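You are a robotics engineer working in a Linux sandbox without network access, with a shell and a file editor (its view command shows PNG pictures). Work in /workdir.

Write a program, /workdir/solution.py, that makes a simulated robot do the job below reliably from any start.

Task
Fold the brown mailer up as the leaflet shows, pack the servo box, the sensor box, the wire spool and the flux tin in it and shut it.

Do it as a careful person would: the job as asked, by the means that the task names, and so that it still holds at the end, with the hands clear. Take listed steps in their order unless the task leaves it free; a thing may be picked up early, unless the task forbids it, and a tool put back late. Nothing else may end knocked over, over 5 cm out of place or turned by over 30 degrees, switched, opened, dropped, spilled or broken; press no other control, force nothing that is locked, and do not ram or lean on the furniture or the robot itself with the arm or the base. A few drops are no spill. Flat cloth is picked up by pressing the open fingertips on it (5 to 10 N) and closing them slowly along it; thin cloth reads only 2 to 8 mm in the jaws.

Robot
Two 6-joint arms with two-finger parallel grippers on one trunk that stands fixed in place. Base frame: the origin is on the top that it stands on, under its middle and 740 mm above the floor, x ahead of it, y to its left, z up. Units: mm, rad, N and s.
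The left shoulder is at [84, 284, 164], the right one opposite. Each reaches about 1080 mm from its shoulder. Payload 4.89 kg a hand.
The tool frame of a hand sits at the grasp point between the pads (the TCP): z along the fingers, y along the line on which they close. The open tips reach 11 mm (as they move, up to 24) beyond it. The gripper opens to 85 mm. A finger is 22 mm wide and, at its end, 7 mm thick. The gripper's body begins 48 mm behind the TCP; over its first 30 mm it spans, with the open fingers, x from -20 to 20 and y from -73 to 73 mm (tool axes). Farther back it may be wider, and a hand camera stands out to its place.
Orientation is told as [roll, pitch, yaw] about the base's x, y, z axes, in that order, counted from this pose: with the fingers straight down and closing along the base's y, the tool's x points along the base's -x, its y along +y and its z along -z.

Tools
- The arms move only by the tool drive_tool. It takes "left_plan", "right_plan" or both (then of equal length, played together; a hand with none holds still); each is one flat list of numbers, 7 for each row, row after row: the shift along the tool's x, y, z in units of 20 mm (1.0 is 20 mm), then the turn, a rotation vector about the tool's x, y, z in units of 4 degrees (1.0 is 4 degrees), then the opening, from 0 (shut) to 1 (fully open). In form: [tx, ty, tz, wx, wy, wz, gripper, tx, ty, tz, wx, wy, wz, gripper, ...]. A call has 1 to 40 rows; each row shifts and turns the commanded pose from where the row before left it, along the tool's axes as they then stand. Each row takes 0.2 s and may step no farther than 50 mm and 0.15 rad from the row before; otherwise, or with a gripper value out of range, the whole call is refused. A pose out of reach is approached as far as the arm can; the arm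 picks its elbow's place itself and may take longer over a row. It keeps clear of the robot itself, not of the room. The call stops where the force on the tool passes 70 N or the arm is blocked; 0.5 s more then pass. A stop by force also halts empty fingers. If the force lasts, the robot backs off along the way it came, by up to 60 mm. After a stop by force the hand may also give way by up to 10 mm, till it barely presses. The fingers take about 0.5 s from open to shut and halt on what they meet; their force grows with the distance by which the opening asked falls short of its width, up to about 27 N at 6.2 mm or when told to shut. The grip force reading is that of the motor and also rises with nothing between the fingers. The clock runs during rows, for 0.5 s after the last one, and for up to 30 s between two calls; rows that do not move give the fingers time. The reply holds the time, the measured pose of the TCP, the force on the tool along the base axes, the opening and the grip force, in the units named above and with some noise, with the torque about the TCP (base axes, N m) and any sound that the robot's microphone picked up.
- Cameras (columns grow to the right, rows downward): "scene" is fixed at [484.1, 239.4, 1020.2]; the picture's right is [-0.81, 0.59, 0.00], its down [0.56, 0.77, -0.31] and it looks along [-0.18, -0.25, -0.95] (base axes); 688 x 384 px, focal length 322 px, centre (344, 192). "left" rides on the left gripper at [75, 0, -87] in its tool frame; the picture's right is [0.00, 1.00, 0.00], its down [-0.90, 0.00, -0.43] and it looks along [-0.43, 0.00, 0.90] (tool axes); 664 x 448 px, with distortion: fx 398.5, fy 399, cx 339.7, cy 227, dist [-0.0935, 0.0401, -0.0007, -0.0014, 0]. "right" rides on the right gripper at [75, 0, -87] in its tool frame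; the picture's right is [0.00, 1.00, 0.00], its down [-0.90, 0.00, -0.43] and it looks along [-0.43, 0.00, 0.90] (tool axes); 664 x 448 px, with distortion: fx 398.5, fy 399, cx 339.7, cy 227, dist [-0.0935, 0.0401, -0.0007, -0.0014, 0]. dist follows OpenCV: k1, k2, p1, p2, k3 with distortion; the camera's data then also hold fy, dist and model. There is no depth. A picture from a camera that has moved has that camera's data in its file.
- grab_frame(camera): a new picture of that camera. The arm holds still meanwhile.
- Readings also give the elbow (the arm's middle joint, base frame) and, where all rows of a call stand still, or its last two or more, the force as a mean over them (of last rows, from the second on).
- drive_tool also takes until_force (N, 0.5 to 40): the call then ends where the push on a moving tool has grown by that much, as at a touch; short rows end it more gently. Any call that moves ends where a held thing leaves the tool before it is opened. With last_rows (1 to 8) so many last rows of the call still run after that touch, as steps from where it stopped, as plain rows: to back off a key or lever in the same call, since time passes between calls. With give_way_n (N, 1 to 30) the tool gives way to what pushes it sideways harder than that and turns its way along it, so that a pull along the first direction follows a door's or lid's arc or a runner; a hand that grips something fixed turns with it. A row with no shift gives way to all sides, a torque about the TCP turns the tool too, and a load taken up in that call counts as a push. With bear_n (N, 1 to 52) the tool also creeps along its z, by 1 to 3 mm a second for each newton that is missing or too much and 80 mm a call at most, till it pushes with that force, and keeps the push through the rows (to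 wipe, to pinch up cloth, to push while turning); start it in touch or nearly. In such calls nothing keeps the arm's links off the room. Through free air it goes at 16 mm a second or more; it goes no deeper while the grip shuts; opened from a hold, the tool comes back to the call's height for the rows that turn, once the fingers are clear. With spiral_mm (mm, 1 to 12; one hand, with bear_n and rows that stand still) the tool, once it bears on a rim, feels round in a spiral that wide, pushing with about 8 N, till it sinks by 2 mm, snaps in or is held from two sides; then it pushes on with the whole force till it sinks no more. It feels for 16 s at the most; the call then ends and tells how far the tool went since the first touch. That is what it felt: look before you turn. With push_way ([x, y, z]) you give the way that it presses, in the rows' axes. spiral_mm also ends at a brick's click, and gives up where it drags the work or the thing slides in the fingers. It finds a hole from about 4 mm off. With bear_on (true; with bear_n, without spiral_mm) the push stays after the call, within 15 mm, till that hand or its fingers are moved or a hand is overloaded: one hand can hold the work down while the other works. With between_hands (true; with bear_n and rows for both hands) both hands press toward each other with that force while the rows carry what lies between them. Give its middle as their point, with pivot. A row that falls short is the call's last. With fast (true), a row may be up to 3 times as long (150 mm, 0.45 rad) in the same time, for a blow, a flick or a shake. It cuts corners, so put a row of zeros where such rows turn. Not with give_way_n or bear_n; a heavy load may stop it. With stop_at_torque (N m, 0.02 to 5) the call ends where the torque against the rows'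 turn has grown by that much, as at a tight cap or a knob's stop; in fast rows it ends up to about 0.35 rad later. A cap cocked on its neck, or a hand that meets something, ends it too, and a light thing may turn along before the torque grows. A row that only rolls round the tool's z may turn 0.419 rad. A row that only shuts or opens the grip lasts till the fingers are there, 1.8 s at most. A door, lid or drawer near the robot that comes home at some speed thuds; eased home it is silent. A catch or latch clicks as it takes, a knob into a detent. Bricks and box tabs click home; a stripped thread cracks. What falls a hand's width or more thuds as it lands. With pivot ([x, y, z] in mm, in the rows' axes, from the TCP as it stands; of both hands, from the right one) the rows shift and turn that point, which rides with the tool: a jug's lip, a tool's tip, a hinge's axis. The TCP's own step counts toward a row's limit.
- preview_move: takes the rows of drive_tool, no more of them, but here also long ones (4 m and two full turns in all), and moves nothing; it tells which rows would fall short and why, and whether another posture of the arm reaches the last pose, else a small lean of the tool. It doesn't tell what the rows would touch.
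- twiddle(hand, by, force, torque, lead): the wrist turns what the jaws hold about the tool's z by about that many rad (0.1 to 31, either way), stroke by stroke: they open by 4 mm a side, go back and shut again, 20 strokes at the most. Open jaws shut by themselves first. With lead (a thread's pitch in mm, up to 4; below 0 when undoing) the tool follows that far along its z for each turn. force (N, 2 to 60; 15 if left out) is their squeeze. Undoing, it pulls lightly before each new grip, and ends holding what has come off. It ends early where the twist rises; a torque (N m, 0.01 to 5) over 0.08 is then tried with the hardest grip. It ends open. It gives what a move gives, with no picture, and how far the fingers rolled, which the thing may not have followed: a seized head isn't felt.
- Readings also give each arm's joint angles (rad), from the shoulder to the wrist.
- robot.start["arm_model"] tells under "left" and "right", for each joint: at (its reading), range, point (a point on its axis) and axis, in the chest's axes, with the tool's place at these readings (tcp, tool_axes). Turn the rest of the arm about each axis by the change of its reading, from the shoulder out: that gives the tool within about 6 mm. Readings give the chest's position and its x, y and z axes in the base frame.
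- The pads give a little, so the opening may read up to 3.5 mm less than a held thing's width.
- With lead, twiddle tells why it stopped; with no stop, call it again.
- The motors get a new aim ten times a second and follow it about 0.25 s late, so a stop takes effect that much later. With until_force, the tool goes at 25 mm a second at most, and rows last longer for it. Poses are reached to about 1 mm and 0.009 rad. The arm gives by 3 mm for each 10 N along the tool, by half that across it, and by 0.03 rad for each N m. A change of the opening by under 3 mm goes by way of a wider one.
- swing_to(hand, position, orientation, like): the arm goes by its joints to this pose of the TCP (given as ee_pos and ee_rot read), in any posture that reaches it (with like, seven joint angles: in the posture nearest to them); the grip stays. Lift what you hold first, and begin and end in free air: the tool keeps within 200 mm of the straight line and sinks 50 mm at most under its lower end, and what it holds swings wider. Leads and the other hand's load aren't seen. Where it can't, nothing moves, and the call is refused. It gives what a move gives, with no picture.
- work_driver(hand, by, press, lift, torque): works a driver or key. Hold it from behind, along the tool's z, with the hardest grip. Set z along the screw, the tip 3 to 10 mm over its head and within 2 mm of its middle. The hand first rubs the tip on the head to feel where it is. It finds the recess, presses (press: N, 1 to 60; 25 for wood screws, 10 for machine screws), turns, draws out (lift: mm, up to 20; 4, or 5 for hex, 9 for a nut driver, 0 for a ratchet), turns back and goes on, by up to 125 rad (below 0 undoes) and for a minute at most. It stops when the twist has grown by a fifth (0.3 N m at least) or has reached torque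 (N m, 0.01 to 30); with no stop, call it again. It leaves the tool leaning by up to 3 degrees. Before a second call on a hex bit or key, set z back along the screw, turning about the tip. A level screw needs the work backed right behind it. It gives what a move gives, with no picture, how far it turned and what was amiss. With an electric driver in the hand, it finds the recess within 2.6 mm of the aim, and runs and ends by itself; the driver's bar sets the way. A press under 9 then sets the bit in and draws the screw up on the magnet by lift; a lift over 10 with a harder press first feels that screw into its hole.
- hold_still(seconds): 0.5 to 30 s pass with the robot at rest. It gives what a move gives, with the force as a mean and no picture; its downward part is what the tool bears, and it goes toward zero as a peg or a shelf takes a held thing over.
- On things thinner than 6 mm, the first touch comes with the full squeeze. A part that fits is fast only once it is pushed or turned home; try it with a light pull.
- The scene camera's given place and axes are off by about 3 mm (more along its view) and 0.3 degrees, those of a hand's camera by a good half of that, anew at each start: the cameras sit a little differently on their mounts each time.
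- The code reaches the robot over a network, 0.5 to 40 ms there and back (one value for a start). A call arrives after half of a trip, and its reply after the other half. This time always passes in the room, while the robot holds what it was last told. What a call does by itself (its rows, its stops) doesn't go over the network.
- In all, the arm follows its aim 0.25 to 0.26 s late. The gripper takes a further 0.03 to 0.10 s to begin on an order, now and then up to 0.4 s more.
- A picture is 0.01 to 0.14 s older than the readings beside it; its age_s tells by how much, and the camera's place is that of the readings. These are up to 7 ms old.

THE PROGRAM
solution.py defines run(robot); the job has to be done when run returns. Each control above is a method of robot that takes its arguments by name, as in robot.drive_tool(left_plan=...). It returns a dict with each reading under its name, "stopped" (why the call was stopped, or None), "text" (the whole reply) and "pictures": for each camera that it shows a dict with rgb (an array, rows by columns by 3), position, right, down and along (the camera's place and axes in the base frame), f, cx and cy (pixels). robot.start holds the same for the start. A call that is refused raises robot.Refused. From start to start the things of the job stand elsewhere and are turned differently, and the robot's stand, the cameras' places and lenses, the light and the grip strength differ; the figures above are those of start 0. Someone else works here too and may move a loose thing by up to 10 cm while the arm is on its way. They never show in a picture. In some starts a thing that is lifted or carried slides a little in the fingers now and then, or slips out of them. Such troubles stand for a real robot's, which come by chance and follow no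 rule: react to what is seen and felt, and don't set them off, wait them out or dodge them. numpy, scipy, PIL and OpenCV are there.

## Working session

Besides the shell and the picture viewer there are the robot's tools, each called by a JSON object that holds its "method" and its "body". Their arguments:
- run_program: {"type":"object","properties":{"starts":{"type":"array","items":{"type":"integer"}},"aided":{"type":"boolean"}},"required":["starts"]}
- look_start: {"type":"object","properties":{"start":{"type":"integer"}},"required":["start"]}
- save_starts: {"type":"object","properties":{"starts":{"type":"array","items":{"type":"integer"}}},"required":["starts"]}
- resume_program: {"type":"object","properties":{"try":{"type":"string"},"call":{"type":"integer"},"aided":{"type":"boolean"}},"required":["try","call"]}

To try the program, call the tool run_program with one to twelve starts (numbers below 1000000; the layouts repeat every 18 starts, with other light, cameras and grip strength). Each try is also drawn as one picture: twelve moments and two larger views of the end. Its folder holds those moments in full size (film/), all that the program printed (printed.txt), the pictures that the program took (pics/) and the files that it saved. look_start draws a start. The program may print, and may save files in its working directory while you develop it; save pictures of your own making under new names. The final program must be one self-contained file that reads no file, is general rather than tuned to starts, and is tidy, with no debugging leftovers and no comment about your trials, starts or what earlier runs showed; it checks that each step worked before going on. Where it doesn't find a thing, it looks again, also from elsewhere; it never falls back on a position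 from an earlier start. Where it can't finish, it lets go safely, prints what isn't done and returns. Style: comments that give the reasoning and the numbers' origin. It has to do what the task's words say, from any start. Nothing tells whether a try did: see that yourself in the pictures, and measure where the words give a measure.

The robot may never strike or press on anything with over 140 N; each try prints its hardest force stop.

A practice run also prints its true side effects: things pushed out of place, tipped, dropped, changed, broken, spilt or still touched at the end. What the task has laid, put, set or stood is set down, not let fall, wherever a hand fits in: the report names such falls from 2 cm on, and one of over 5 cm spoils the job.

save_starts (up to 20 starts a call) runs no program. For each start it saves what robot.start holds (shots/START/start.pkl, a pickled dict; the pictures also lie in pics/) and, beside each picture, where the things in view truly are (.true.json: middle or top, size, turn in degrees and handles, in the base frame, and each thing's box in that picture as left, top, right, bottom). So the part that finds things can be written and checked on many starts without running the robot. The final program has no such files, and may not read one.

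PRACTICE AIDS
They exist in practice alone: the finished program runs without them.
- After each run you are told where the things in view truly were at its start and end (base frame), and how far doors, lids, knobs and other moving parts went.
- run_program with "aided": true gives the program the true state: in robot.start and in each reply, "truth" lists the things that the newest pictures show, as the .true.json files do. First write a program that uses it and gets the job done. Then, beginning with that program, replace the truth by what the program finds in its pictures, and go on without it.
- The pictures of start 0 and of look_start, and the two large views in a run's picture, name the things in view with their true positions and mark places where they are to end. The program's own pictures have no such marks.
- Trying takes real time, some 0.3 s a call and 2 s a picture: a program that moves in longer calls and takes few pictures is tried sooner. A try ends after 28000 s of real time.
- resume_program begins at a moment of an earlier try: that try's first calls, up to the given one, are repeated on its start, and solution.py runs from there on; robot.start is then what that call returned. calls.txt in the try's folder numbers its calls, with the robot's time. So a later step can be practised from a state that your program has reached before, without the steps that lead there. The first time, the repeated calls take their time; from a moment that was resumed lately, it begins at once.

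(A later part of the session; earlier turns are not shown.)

```bash
cd /workdir && ls -la . src dev && wc -l src/*.py && cat build.sh
```

```text
.:
total 196
drwxr-xr-x  9 agent agent   4096 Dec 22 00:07 .
drwxr-xr-x 22 root  root    4096 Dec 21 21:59 ..
drwxr-xr-x  2 agent agent   4096 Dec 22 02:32 __pycache__
-rwxr-xr-x  1 agent agent    383 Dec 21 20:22 build.sh
drwxr-xr-x  2 agent agent   4096 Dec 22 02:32 dev
-rw-r--r--  1 agent agent   1268 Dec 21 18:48 geo.py
-rwxr-xr-x  1 agent agent    109 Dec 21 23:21 lg.sh
drwxr-xr-x  2 agent agent   4096 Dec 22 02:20 pics
drwxr-xr-x 42 agent agent   4096 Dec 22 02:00 runs
drwxr-xr-x 22 agent agent   4096 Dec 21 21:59 shots
-rw-r--r--  1 agent agent 138842 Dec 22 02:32 solution.py
drwxr-xr-x  2 agent agent   4096 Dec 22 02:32 src
drwxr-xr-x  3 agent agent   4096 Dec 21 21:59 start0
-rw-r--r--  1 agent agent    783 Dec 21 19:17 tab.py
-rw-r--r--  1 agent agent    767 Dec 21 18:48 tri.py

dev:
total 196
drwxr-xr-x 2 agent agent 4096 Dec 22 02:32 .
drwxr-xr-x 9 agent agent 4096 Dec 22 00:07 ..
-rw-r--r-- 1 agent agent 4291 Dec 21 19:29 base0.py
-rw-r--r-- 1 agent agent 1607 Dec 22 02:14 c1.py
-rw-r--r-- 1 agent agent 1712 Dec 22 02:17 c2.py
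-rw-r--r-- 1 agent agent 1480 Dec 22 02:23 c3.py
-rw-r--r-- 1 agent agent 1020 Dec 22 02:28 c4.py
-rw-r--r-- 1 agent agent 1105 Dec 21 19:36 chk1.py
-rw-r--r-- 1 agent agent  769 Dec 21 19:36 chk2.py
-rw-r--r-- 1 agent agent 2275 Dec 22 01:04 draw.py
-rw-r--r-- 1 agent agent 1133 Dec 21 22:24 dry.py
-rw-r--r-- 1 agent agent 3477 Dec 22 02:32 dry2.py
-rw-r--r-- 1 agent agent  888 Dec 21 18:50 e1.py
-rw-r--r-- 1 agent agent  741 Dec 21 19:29 e10.py
-rw-r--r-- 1 agent agent 1050 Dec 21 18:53 e2.py
-rw-r--r-- 1 agent agent 1157 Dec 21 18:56 e3.py
-rw-r--r-- 1 agent agent 1376 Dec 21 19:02 e4.py
-rw-r--r-- 1 agent agent 1171 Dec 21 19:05 e5.py
-rw-r--r-- 1 agent agent  822 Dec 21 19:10 e6.py
-rw-r--r-- 1 agent agent 1624 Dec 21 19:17 e7.py
-rw-r--r-- 1 agent agent 1372 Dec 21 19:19 e8.py
-rw-r--r-- 1 agent agent 1075 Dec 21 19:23 e9.py
-rw-r--r-- 1 agent agent 2152 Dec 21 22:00 f1.py
-rw-r--r-- 1 agent agent  472 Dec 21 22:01 f2.py
-rw-r--r-- 1 agent agent  500 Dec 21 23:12 f3.py
-rw-r--r-- 1 agent agent  887 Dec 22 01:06 f4.py
-rw-r--r-- 1 agent agent  587 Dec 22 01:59 f5.py
-rw-r--r-- 1 agent agent 1294 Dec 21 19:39 fake.py
-rw-r--r-- 1 agent agent  951 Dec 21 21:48 frac.py
-rw-r--r-- 1 agent agent 1581 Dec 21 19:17 kin.py
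-rw-r--r-- 1 agent agent 6134 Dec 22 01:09 p1.py
-rw-r--r-- 1 agent agent 1925 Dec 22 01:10 p2.py
-rw-r--r-- 1 agent agent  828 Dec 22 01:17 p3.py
-rw-r--r-- 1 agent agent 3845 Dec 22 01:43 p4.py
-rw-r--r-- 1 agent agent 3579 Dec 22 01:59 p5.py
-rw-r--r-- 1 agent agent  314 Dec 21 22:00 sub.py
-rw-r--r-- 1 agent agent 1552 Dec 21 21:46 t1.py
-rw-r--r-- 1 agent agent  475 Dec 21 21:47 t2.py
-rw-r--r-- 1 agent agent  935 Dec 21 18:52 v1.py
-rw-r--r-- 1 agent agent 1037 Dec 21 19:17 v2.py
-rw-r--r-- 1 agent agent 1373 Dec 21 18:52 viz.py
-rw-r--r-- 1 agent agent 1789 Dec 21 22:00 why.py
-rw-r--r-- 1 agent agent 6290 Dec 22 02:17 x0.py
-rw-r--r-- 1 agent agent  308 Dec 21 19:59 x1.py
-rw-r--r-- 1 agent agent 1303 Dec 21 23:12 x2.py
-rw-r--r-- 1 agent agent 2207 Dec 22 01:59 x3.py

src:
total 184
drwxr-xr-x 2 agent agent  4096 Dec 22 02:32 .
drwxr-xr-x 9 agent agent  4096 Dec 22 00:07 ..
-rw-r--r-- 1 agent agent  1543 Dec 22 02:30 10_math.py
-rw-r--r-- 1 agent agent  7251 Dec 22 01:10 20_arm.py
-rw-r--r-- 1 agent agent  5903 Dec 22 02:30 30_mailer.py
-rw-r--r-- 1 agent agent  5882 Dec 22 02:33 40_plan.py
-rw-r--r-- 1 agent agent  5180 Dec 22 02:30 50_robot.py
-rw-r--r-- 1 agent agent  5092 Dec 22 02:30 52_view.py
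-rw-r--r-- 1 agent agent  6901 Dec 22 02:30 54_room.py
-rw-r--r-- 1 agent agent 13666 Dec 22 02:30 56_fit.py
-rw-r--r-- 1 agent agent  5587 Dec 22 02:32 58_things.py
-rw-r--r-- 1 agent agent 33148 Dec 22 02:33 60_moves.py
-rw-r--r-- 1 agent agent  4295 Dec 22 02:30 65_places.py
-rw-r--r-- 1 agent agent  4508 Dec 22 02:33 70_bench.py
-rw-r--r-- 1 agent agent 12725 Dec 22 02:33 72_look.py
-rw-r--r-- 1 agent agent 15993 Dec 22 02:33 74_work.py
-rw-r--r-- 1 agent agent 12297 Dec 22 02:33 80_job.py
    57 src/10_math.py
   143 src/20_arm.py
   134 src/30_mailer.py
   115 src/40_plan.py
    99 src/50_robot.py
    95 src/52_view.py
   128 src/54_room.py
   260 src/56_fit.py
    88 src/58_things.py
   581 src/60_moves.py
    74 src/65_places.py
    89 src/70_bench.py
   218 src/72_look.py
   303 src/74_work.py
   247 src/80_job.py
  2631 total
#!/bin/sh
# build.sh [experiment [try-folder mark]]
cd /workdir
if [ -n "$1" ]; then
  if [ -n "$2" ]; then F=$(find runs/$2* -name "mark_$3.txt" | head -1); R="RESUME=$(cat $F)"; echo $F $(grep -o "'call': [0-9]*" $F); else R="RESUME=None"; fi
  (cat src/*.py; echo "$R"; cat dev/x0.py dev/$1.py) > solution.py
else cat src/*.py > solution.py; fi; python3 -m py_compile solution.py
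```

```bash
cd /workdir && cat src/10_math.py src/20_arm.py src/30_mailer.py src/40_plan.py src/50_robot.py
```

```text
import collections
import contextlib
import copy
import functools
import itertools
import re

import cv2
import numpy as np
from scipy import ndimage
from scipy.sparse import csr_matrix
from scipy.sparse.csgraph import dijkstra
from scipy.spatial.transform import Rotation

# Units: mm, N, s; angles of hinges and tool leans in degrees, all others in rad.
EX, EY, EZ = np.eye(3)
HANDS = ("left", "right")
OTHER = {"left": "right", "right": "left"}
TOOL_DOWN = np.diag([-1.0, 1.0, -1.0])  # the tool's axes at roll = pitch = yaw = 0


class Trouble(Exception):
    """A step cannot be done, or did not work."""


class Surprise(Trouble):
    """Something is not where it was when a step was planned."""


def unit(v):
    v = np.asarray(v, float)
    return v / np.linalg.norm(v, axis=-1, keepdims=True)


def length(v):
    return np.sqrt(np.einsum("...i,...i", v, v))


def turn(axis, degrees):
    return Rotation.from_rotvec(np.asarray(axis, float) * np.radians(degrees)).as_matrix()


def heading(degrees):
    return np.array([np.cos(np.radians(degrees)), np.sin(np.radians(degrees)), 0.0])


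def wrap(degrees, period=360.0):
    return (degrees + period / 2) % period - period / 2


def tool_axes(camera_side, lean=0.0, lean_side=0.0):
    """Axes of a tool that points down with its camera toward one heading, and whose
    wrist is then leant by so many degrees toward another."""
    x = heading(camera_side)
    upright = np.column_stack([x, np.cross(-EZ, x), -EZ])
    return turn(np.cross(EZ, heading(lean_side)), lean) @ upright


# ---------------------------------------------------------------------------- the arms
# Link lengths and joint ranges are those of robot.start["arm_model"]. The left arm is
# the right one's mirror image, so the formulas are written for the right one.
ARM_BASE = np.array([60.0, -420.0, 164.0])
UPPER_ARM, FOREARM, SIDE_STEP, WRIST_STEP, WRIST_TO_TCP = 425.0, 392.0, 134.0, 100.0, 242.0
JOINT_RANGE = np.array([[-2.967, 2.967], [-1.658, 1.954], [0.035, 2.862],
                        [-1.151, 4.764], [-2.967, 2.967], [-3.054, 3.054]])
MIRROR = {"right": np.ones(3), "left": np.array([1.0, -1.0, 1.0])}
FULL_OPENING, FOOT_RADIUS = 85.0, 75.0


def _arm_plane(q1):
    zero = np.zeros_like(q1)
    return (np.stack([np.cos(q1), np.sin(q1), zero], -1),
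            np.stack([-np.sin(q1), np.cos(q1), zero], -1))


def _dot(a, b):
    return np.einsum("...i,...i", a, b)


def inverse_kinematics(hand, p, R):
    """Joint angles (elbow up) for arrays of TCP poses, and the slack that is left to the
    nearest joint stop or stretched posture (rad; below 0 if the pose is out of reach)."""
    m = MIRROR[hand]
    x, z = R[..., 0] * m, R[..., 2] * m
    w = p * m - WRIST_TO_TCP * z - ARM_BASE
    radius = np.hypot(w[..., 0], w[..., 1])
    q1 = np.arctan2(w[..., 1], w[..., 0]) - np.arcsin(SIDE_STEP / np.maximum(radius, 140))
    out, side = _arm_plane(q1)
    q5 = np.arccos(np.clip(_dot(z, side), -1, 1))
    pitch = np.arctan2(-_dot(z, out), -z[..., 2])
    step = out * np.cos(pitch)[..., None] - EZ * np.sin(pitch)[..., None]
    q6 = np.arctan2(_dot(x, np.cross(step, z)), -_dot(x, step))
    a, b = _dot(w - WRIST_STEP * step, out), (w - WRIST_STEP * step)[..., 2]
    cos3 = (a * a + b * b - UPPER_ARM ** 2 - FOREARM ** 2) / (2 * UPPER_ARM * FOREARM)
    q3 = np.arccos(np.clip(cos3, -1, 1))
    q2 = np.arctan2(a, b) - np.arctan2(FOREARM * np.sin(q3), UPPER_ARM + FOREARM * np.cos(q3))
    q = np.stack([q1, q2, q3, q2 + q3 - pitch, q5, q6], -1)
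    return q, np.minimum(joint_slack(q), (radius - 175) / 100)


def joint_slack(q):
    stops = np.minimum(q - JOINT_RANGE[:, 0], JOINT_RANGE[:, 1] - q).min(-1) - 0.06
    # With a straight elbow or wrist small tool steps need fast joints.
    singular = np.minimum(q[..., 2] - 0.4, 1.2 - np.abs(q[..., 4] - np.pi / 2))
    return np.minimum(stops, singular)


# The links are wrapped in balls: (link, place along it from 0 to 1, radius).
LINK_BALLS = ([("foot", t, 72) for t in (0.15, 0.55, 1)] + [("shoulder", t, 64) for t in (0.5, 1.1)]
              + [("upper", t, 52) for t in np.linspace(0.15, 0.85, 6)]
              + [("elbow", t, 60) for t in (-0.1, 0.45, 0.9)]
              + [("fore", t, 42) for t in np.linspace(0.15, 0.87, 7)]
              + [("wrist1", t, 45) for t in (-0.12, 0.45, 1)]
              + [("wrist2", t, 45) for t in (-0.25, 0.4, 1)]
              + [("flange", t, 44) for t in (-0.15, 0.5)])
LINK_RADII = np.array([r for _, _, r in LINK_BALLS], float)
LINK_NAMES = np.array([name for name, _, _ in LINK_BALLS])
LINK_ENDS = {"foot": (0, 1), "shoulder": (1, 2), "upper": (2, 3), "elbow": (3, 4), "fore": (4, 5),
             "wrist1": (5, 6), "wrist2": (6, 7), "flange": (7, 8)}
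LINK_WEIGHTS = np.array([(1 - t) * np.eye(9)[LINK_ENDS[name][0]] + t * np.eye(9)[LINK_ENDS[name][1]]
                         for name, t, _ in LINK_BALLS])
LOW_LINKS = np.isin(LINK_NAMES, ("foot", "shoulder", "upper"))
FIXED_LINKS = LINK_NAMES == "foot"
WRIST_LINKS = np.isin(LINK_NAMES, ("wrist1", "wrist2", "flange"))


def forward_kinematics(hand, q):
    """TCP position, tool axes and the centres of the link balls for arrays of joint angles."""
    q1, q2, q3, q4, q5, q6 = (q[..., i, None] for i in range(6))
    out, side = _arm_plane(q[..., 0])
    pitch = q2 + q3 - q4
    step = out * np.cos(pitch) - EZ * np.sin(pitch)
    z = side * np.cos(q5) - (out * np.sin(pitch) + EZ * np.cos(pitch)) * np.sin(q5)
    x = np.cross(step, z) * np.sin(q6) - step * np.cos(q6)
    base = ARM_BASE + 0 * out
    shoulder = base + 138 * side
    upper_end = shoulder + UPPER_ARM * (out * np.sin(q2) + EZ * np.cos(q2))
    elbow = upper_end - 131 * side
    wrist1 = elbow + FOREARM * (out * np.sin(q2 + q3) + EZ * np.cos(q2 + q3))
    wrist2 = wrist1 + 127 * side
    wrist3 = wrist2 + WRIST_STEP * step
    balls = LINK_WEIGHTS @ np.stack([base * [1, 1, 0], base, shoulder, upper_end, elbow, wrist1, wrist2, wrist3,
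                                     wrist3 + 100 * z], -2)
    m = MIRROR[hand]
    x, z, p = x * m, z * m, (wrist3 + WRIST_TO_TCP * z) * m
    return p, np.stack([x, np.cross(z, x), z], -1), balls * m


def tip_reach(opening):
    """How far the fingertips stand beyond the TCP: they swing on links 57 mm long, from
    11 mm when open to 24 mm when shut."""
    return 10.9 + (np.sqrt(57.15 ** 2 - (opening / 2 - 4.9) ** 2) - 43.04) * 0.942


PAD_BALLS = 12  # the first balls of the gripper are its pads, which are meant to touch things


@functools.lru_cache(64)
def gripper_balls(opening):
    """Centres (tool axes) and radii of balls that wrap the gripper and its camera."""
    y, e = opening / 2, tip_reach(opening)
    swing = 0.8 * (1 - opening / FULL_OPENING)
    knuckle = np.array([0, 30.6 + 31.5 * np.cos(swing), -84 + 28 * np.sin(swing), 14])
    heel = np.array([0, y + 24, e - 58, 13])
    finger = [(x, y + dy, e - back, r) for dy, back, r in ((3, 4.5, 4.5), (7, 15, 7), (7, 30, 8))
              for x in (r - 11, 11 - r)]
    finger += [(0, y + 15, e - 47, 13.5), heel, (heel + knuckle) / 2, knuckle]
    finger += [(x, (y + 21) / 2, (e - 122) / 2, 12) for x in (-8, 8)] + [(0, 22, -84, 20)]
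    balls = [(x, s * across, z, r) for x, across, z, r in finger for s in (-1, 1)]
    balls += [(0, 0, -68, 18), (0, 0, -120, 41), (0, 0, -160, 42), (-40, 0, -92, 21), (-40, 0, -112, 21),
              (80, 0, -92, 23), (52, 0, -112, 15)]
    balls = np.array(balls, float)
    return balls[:, :3], balls[:, 3]


@functools.lru_cache(64)
def rough_gripper_balls(opening):
    """A few bigger balls, for first siftings."""
    y = opening / 2
    balls = np.array([(0, s * across, z, r) for s in (-1, 1) for across, z, r in ((y + 5, -8, 13), (y / 2 + 32, -58, 20))]
                     + [(0, 0, -115, 43), (0, 0, -160, 42), (-38, 0, -102, 23), (80, 0, -92, 23)], float)
    return balls[:, :3], balls[:, 3]


def place_gripper(p, R, opening, rough=False):
    centres, radii = (rough_gripper_balls if rough else gripper_balls)(opening)
    return p[..., None, :] + centres @ np.swapaxes(R, -1, -2), radii


def ball_gap(a, ra, b, rb):
    """Least gap between two sets of balls (their leading dimensions broadcast)."""
    # One product gives all the squared distances: (a, a.a, 1) times (-2b, 1, b.b).
    left, right = np.ones(a.shape[:-1] + (5,), np.float32), np.ones(b.shape[:-2] + (5, b.shape[-2]), np.float32)
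    left[..., :3], left[..., 3] = a, _dot(a, a)
    right[..., :3, :], right[..., 4, :] = -2 * np.swapaxes(b, -1, -2), _dot(b, b)
    gaps = (left.reshape(-1, 5) @ right).reshape(a.shape[:-1] + rb.shape) if b.ndim == 2 else left @ right
    gaps = np.sqrt(np.abs(gaps, out=gaps), out=gaps).reshape(gaps.shape[:-2] + (len(ra) * len(rb),))
    gaps -= (ra[:, None] + rb).astype(np.float32).ravel()
    return gaps.min(-1).astype(float)


# ---------------------------------------------------------------------------- the mailer
class Slab:
    """A convex outline in the x-y plane of a frame, so thick to either side."""

    def __init__(self, origin, axes, outline, half):
        self.origin, self.axes, self.half = np.asarray(origin, float), axes, half
        self.outline = np.asarray(outline, float)
        edges = np.roll(self.outline, -1, 0) - self.outline
        normals = unit(edges[:, ::-1] * [1, -1])
        if normals[0] @ (self.outline[0] - self.outline.mean(0)) < 0:
            normals = -normals
        self.normals, self.offsets = normals, _dot(normals, self.outline)
        facing = np.vstack([axes[:, 2], normals @ axes[:, :2].T])
        self.planes = np.column_stack([facing, facing @ self.origin + np.r_[0, self.offsets]])

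    def at(self, x, y, z=0.0):
        return self.origin + self.axes @ [x, y, z]

    def corners(self, z=0.0):
        return self.origin + self.outline @ self.axes[:, :2].T + z * self.axes[:, 2]

    def grown(self, by):
        return Slab(self.origin, self.axes, self.outline + by * (self.normals + np.roll(self.normals, 1, 0)), self.half + by)

    def distance(self, points):
        heights = self.planes[:, :3] @ points.reshape(-1, 3).T - self.planes[:, 3:]
        beside, above = heights[1:].max(0), np.abs(heights[0]) - self.half
        outside = np.sqrt(np.maximum(beside, 0) ** 2 + np.maximum(above, 0) ** 2)
        return (outside + np.minimum(np.maximum(beside, above), 0)).reshape(points.shape[:-1])


def rectangle(x0, x1, y0, y1):
    return [(x0, y0), (x1, y0), (x1, y1), (x0, y1)]


def slab_gap(slabs, centres, radii):
    distance = np.full(centres.shape[:-1], 1e3)
    for slab in slabs:
        distance = np.minimum(distance, slab.distance(centres))
    return (distance - radii).min(-1)


# The blank, as measured in the hand cameras' pictures. Its frame has the origin under the
# middle of the floor panel, x along the long side and y toward the lid.
CARD = 3.0
WALL_Y, SIDE_X, EAR_X, WING_X = 56.4, 93.2, 90.0, 82.0
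WALL_HEIGHT = 58.1
LID_Y, TUCK_Y, TUCK_END = 114.4, 224.1, 277.0
TOP_X, INNER_X, INNER_END = 151.3, 158.2, 214.0
DOUBLE_WALL_X = SIDE_X - (INNER_X - TOP_X) / 2
BOX_HEIGHT = WALL_HEIGHT + CARD
SIDES = (1, -1)


def _panels():
    """name: (parent, a point of its crease, the way it points from there, outline)."""
    tuck = [(78, TUCK_Y), (78, 255), (75, 266), (67, 274), (56, TUCK_END)]
    panels = {
        "floor": (None, (0, 0), (0, 1), rectangle(-SIDE_X, SIDE_X, -WALL_Y, WALL_Y)),
        "front": ("floor", (0, -WALL_Y), (0, -1), rectangle(-EAR_X, EAR_X, -WALL_Y - WALL_HEIGHT, -WALL_Y)),
        "back": ("floor", (0, WALL_Y), (0, 1), rectangle(-EAR_X, EAR_X, WALL_Y, LID_Y)),
        "lid": ("back", (0, LID_Y), (0, 1), rectangle(-83, 83, LID_Y, TUCK_Y)),
        "tuck": ("lid", (0, TUCK_Y), (0, 1), tuck + [(-x, y) for x, y in tuck[::-1]]),
    }
    ear = np.array([(EAR_X, 60), (141.5, 60), (141.5, 97), (117, 111), (EAR_X, 112)])
    wing = np.array([(WING_X, 116), (100, 123), (110, 131), (120, 143), (132, 165), (132, 202), (WING_X, 219)])
    inner = np.array([(INNER_X, -54), (INNER_END, -51), (INNER_END, 51), (INNER_X, 54)])
    for s in SIDES:
        flip = np.array([s, 1])
        panels["front ear", s] = ("front", (s * EAR_X, -86), (s, 0), ear * flip * [1, -1])
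        panels["back ear", s] = ("back", (s * EAR_X, 86), (s, 0), ear * flip)
        panels["wing", s] = ("lid", (s * WING_X, 180), (s, 0), wing * flip)
        panels["outer", s] = ("floor", (s * SIDE_X, 0), (s, 0), rectangle(SIDE_X, TOP_X, -58, 58) * flip)
        panels["top", s] = (("outer", s), (s * TOP_X, 0), (s, 0), rectangle(TOP_X, INNER_X, -54, 54) * flip)
        panels["inner", s] = (("top", s), (s * INNER_X, 0), (s, 0), inner * flip)
    return panels


PANELS = _panels()
FLAT = {name: 0.0 for name in PANELS}


def fold_up(folds, origin=np.zeros(3), axes=np.eye(3)):
    """The panels as slabs for these crease angles. Each slab keeps the flat blank's x and y
    as its own coordinates, and its z points out of the card's inner face."""
    slabs = {}
    for name, (parent, crease, way, outline) in PANELS.items():
        if parent is None:
            slabs[name] = Slab(origin + axes[:, 2] * CARD / 2, axes, outline, CARD / 2)
        else:
            R = slabs[parent].axes @ turn((way[1], -way[0], 0), folds[name])
            slabs[name] = Slab(slabs[parent].at(*crease) - R @ [*crease, 0], R, outline, CARD / 2)
    return slabs


def rim_points(folds):
    """Points along the outlines of all panels, in the mailer's frame."""
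    points = []
    for slab in fold_up(folds).values():
        corners = slab.corners()
        for a, b in zip(corners, np.roll(corners, -1, 0)):
            points += list(np.linspace(a, b, int(length(b - a) / 40) + 1, endpoint=False))
    return np.array(points)


def placed(places, points):
    """Points of the mailer's frame in the base frame, for an array of places (x, y, yaw)."""
    axes = Rotation.from_rotvec(np.radians(places[:, 2:]) * EZ).as_matrix()
    return places[:, None] * [1, 1, 0] + points @ np.swapaxes(axes, 1, 2), axes


class Mailer:
    """Where the mailer stands on the table, and how far each crease is folded."""

    def __init__(self, x, y, yaw, folds=FLAT):
        self.origin, self.yaw, self.folds = np.array([x, y, 0.0]), wrap(yaw), dict(folds)
        self.place, self.axes = np.array([x, y, self.yaw]), turn(EZ, yaw)

    def moved(self, x, y, yaw):
        return Mailer(x, y, yaw, self.folds)

    def folded(self, changes):
        return Mailer(*self.origin[:2], self.yaw, {**self.folds, **changes})

    def slabs(self):
        return fold_up(self.folds, self.origin, self.axes)

    def to_base(self, p, R):
        return self.origin + p @ self.axes.T, self.axes @ R

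    def from_base(self, p):
        return (p - self.origin) @ self.axes


# ---------------------------------------------------------------------------- keeping clear
# Gaps to be kept (mm). The robot stops an arm short of its own parts, so these need more
# room than the contact alone would.
ROOM_GAP, CARD_GAP, SELF_GAP, HANDS_GAP = 15.0, 3.0, 25.0, 14.0

# The camera mast between the arms: a foot and a bracket (balls), and a pole that leans backward.
MAST_FOOT = np.array([(0, 0, 20, 54), (0, 0, 60, 40), (-60, 0, 95, 32), (-20, 0, 95, 32), (25, 0, 95, 32)], float)
POLE_START, POLE_WAY, POLE_RADIUS = np.array([-12.0, 0, 110]), unit([-0.245, 0, 1]), 22.0
# The part of an arm that cannot make way for the other one.
SHOULDER = np.array([(*ARM_BASE[:2], 40, FOOT_RADIUS), (*ARM_BASE, 95)])


def mast_gap(centres, radii):
    offset = centres - POLE_START
    pole = length(offset - np.maximum(offset @ POLE_WAY, 0)[..., None] * POLE_WAY) - POLE_RADIUS - radii
    return np.minimum(pole.min(-1), ball_gap(centres, radii, MAST_FOOT[:, :3], MAST_FOOT[:, 3]))


class Room:
    """The table top, the walls, and the things that stand on the table, all as slabs."""

    def __init__(self, table, walls, things):
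        self.table, self.walls, self.things = table, walls, things

    def on_table(self, points):
        """How far points lie inside the table's edges."""
        return (self.table.offsets - ((points - self.table.origin) @ self.table.axes[:, :2]) @ self.table.normals.T).min(-1)

    def card_slack(self, points):
        """By how much arrays of the mailer's rim points keep more than the due gap to what stands about.
        Flat card passes under the feet of the mast and the arms."""
        radii = np.full(points.shape[-2], ROOM_GAP * 0.8)
        slack = slab_gap(self.walls + self.things, points, radii)
        raised = points.reshape(-1, len(radii), 3)[0, :, 2] > 2 * CARD
        if not raised.any():
            return slack
        points, radii = points[..., raised, :], radii[raised]
        feet = np.hypot(points[..., 0] - ARM_BASE[0], np.abs(points[..., 1]) + ARM_BASE[1]) - FOOT_RADIUS - radii
        return np.minimum.reduce([slack, feet.min(-1), mast_gap(points, radii)])

    def arm_slack(self, hand, q, opening, rough=False):
        """By how much arrays of postures keep more than the due gaps to the room and to the
        arm's own links (mm); also their balls, those of the gripper first."""
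        p, R, links = forward_kinematics(hand, q)
        grip, grip_radii = place_gripper(p, R, opening, rough)
        balls, radii = np.concatenate([grip, links], -2), np.r_[grip_radii, LINK_RADII]
        none = np.zeros(len(grip_radii), bool)
        moving, low, far = ~np.r_[none, FIXED_LINKS], np.r_[none, LOW_LINKS], np.r_[~none, WRIST_LINKS]
        moving_balls, moving_radii = balls[..., moving, :], radii[moving]
        slack = np.minimum.reduce([
            slab_gap(self.walls, moving_balls, moving_radii) - ROOM_GAP,
            slab_gap(self.things, moving_balls, moving_radii) - ROOM_GAP / 2,
            (moving_balls[..., 2] - moving_radii)[..., 4 if rough else PAD_BALLS:].min(-1) - CARD_GAP,
            mast_gap(moving_balls, moving_radii) - ROOM_GAP,
            ball_gap(moving_balls, moving_radii, SHOULDER[:, :3] * MIRROR[OTHER[hand]], SHOULDER[:, 3]) - SELF_GAP,
            ball_gap(balls[..., far, :], radii[far], balls[..., low, :], radii[low]) - SELF_GAP,
            100 * joint_slack(q)])
        return slack, balls, radii

    def pose_slack(self, hand, p, R, opening, rough=False):
        q, reach = inverse_kinematics(hand, p, R)
        slack, balls, radii = self.arm_slack(hand, q, opening, rough)
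        return np.minimum(slack, 100 * reach), q, balls, radii


# Roughly how far (mm) the outermost part moves when each joint turns by 1 rad.
JOINT_SWEEP = np.array([700.0, 750, 550, 300, 260, 110])


def joint_line(a, b, spacing):
    steps = int(np.ceil(length((b - a) * JOINT_SWEEP) / spacing)) + 1
    return a + np.linspace(0, 1, steps + 1)[:, None] * (b - a)


def find_path(hand, start, goal, slack_of):
    """Postures from start to goal, joined by straight lines in joint space, along which
    slack_of stays positive; None if there are none. A lazy road map: the shortest chain of
    random stopovers is tried, and its blocked legs are struck out."""
    ends = np.array([start, goal])
    end_slack = np.minimum(slack_of(ends) - 1, 0)

    def clear(a, b):
        line = joint_line(a, b, 14)
        # An end that is in a tight spot may be left or entered as long as it gets no tighter.
        near = length((line[:, None] - ends) * JOINT_SWEEP) < 150
        return bool(np.all(slack_of(line) >= (near * end_slack).min(1)))

    if clear(start, goal):
        return [start, goal]
    rng = np.random.default_rng(0)
    for count, spread in ((120, 1.0), (300, 2.0)):
        p, R, _ = forward_kinematics(hand, start + rng.uniform(-0.3, 1.3, (count, 1)).clip(0, 1) * (goal - start))
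        p = p + rng.normal(size=(count, 3)) * 60 * spread + EZ * rng.uniform(0, 200, (count, 1))
        R = Rotation.from_rotvec(rng.normal(size=(count, 3)) * 0.15 * spread).as_matrix() @ R
        q, reach = inverse_kinematics(hand, p, R)
        nodes = np.vstack([ends, q[(reach > 0) & (slack_of(q) > 5)]])
        cost = length((nodes[:, None] - nodes) * JOINT_SWEEP) + 60
        tried = set()
        for _ in range(250):
            before = dijkstra(cost, indices=1, return_predecessors=True)[1]
            if before[0] < 0:
                break
            chain = [0]
            while chain[-1] != 1:
                chain.append(before[chain[-1]])
            for i, j in zip(chain, chain[1:]):
                if (i, j) not in tried and not clear(nodes[i], nodes[j]):
                    cost[i, j] = cost[j, i] = 0
                    break
                tried.add((i, j))
            else:
                return list(nodes[chain])
    return None


# ---------------------------------------------------------------------------- driving
class Arms:
    """The robot's controls in terms of poses in the base frame.

    drive_tool's rows step on from the pose last commanded, not from the measured one, so
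    that pose is kept here; its distance from the measured one is what loads a contact."""

    def __init__(self, robot):
        self.robot, self.reply, self.carrying, self.clicks = robot, robot.start, False, 0
        self.aim = {hand: self.pose(hand) for hand in HANDS}
        self.opening = {hand: min(self.width(hand), FULL_OPENING) for hand in HANDS}

    def pose(self, hand):
        R = Rotation.from_euler("xyz", self.reply[hand + "_ee_rot"]).as_matrix() @ TOOL_DOWN
        return np.array(self.reply[hand + "_ee_pos"], float), R

    def joints(self, hand):
        return np.delete(self.reply[hand + "_joint angles"], 2)  # the third of the seven is a dummy

    def width(self, hand):
        return self.reply[hand + "_gripper_width"]

    def force(self, hand):
        return np.array(self.reply.get(hand + "_mean force", self.reply[hand + "_force"]), float)

    def balls(self, hand):
        p, R, links = forward_kinematics(hand, self.joints(hand))
        grip, radii = place_gripper(p, R, min(self.width(hand), FULL_OPENING))
        return np.vstack([grip, links]), np.r_[radii, LINK_RADII]

    def drive(self, hand, poses, opening=None, step=45.0, rest=0, **options):
        """Go through the poses in straight lines, in rows of at most step mm, then stand
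        for so many rows. Returns whether a touch that was asked for ended the move."""
        if opening is not None:
            self.opening[hand] = float(np.clip(opening, 0, FULL_OPENING))
        grip, aims = self.opening[hand] / FULL_OPENING, self._row_aims(self.aim[hand], poses, step)
        aims += [aims[-1] if aims else self.aim[hand]] * rest
        while aims:
            batch, rows = aims[:40], []
            for (p, R), (q, Q) in zip([self.aim[hand]] + batch, batch):
                rows += [*(R.T @ (q - p) / 20), *(Rotation.from_matrix(R.T @ Q).as_rotvec(degrees=True) / 4), grip]
            self.reply = self.robot.drive_tool(**{hand + "_plan": [float(x) for x in rows]}, **options)
            self.aim[hand], stopped = batch[-1], self.reply["stopped"]
            self.clicks += self.reply["text"].count("click")
            if not stopped and length(self.pose(hand)[0] - self.aim[hand][0]) < 16:
                aims = aims[40:]
                continue
            other, other_aim = OTHER[hand], self.aim[OTHER[hand]]
            self.aim.update({h: self.pose(h) for h in (HANDS if stopped else [hand])})
            touched = stopped and "as much as was asked" in stopped
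            harmless = stopped and "left the tool" in stopped and not self.carrying
            # A stop makes both arms settle where they are, which takes the push off a holding hand.
            if (touched or harmless) and length(other_aim[0] - self.aim[other][0]) > 2:
                self.drive(other, [other_aim], step=3)
            if touched:
                return True
            if not harmless:
                raise Trouble(f"the {hand} arm did not get through: {stopped or 'it fell short'}")
            # Card that springs off the fingers is taken for a dropped thing: go on from there.
            row = re.search(r"row (\d+)", stopped)
            aims = self._row_aims(self.aim[hand], aims[(int(row[1]) if row else len(batch)) - 1:], max(step, 8))
        return False

    @staticmethod
    def _row_aims(start, poses, step):
        aims = [start]
        for q, Q in poses:
            p, R = aims[-1]
            twist = Rotation.from_matrix(R.T @ Q).as_rotvec()
            # Rows may be 50 mm and 0.15 rad long; slow rows also turn slowly.
            count = int(np.ceil(max(length(q - p) / step, length(twist) / min(0.14, 0.03 + step / 100), 1e-6)))
            aims += [(p + t * (q - p), R @ Rotation.from_rotvec(t * twist).as_matrix()) for t in np.arange(1, count + 1) / count]
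        return aims[1:]

    def shift(self, hand, by, **options):
        p, R = self.aim[hand]
        return self.drive(hand, [(p + by, R)], **options)

    def follow(self, hand, path, opening=None, step=45.0, rest=0):
        """Drive along a path of postures."""
        poses = []
        for a, b in zip(path, path[1:]):
            p, R, _ = forward_kinematics(hand, joint_line(a, b, 5))
            turned = Rotation.from_matrix(np.swapaxes(R[:-1], 1, 2) @ R[1:]).magnitude()
            rows = np.r_[0, np.cumsum(np.maximum(length(np.diff(p, axis=0)) / (0.88 * step), turned / 0.12))]
            marks = np.searchsorted(rows, np.linspace(0, rows[-1], int(rows[-1]) + 2)[1:] - 1e-9)
            poses += [(p[i], R[i]) for i in marks]
        self.drive(hand, poses, opening, step, rest)

    def wait(self, seconds):
        while seconds >= 0.5:
            self.reply = self.robot.hold_still(seconds=min(seconds, 30.0))
            self.clicks += self.reply["text"].count("click")
            seconds -= 30.0

    def picture(self, camera):
        return self.robot.grab_frame(camera=camera)["pictures"][camera]
```

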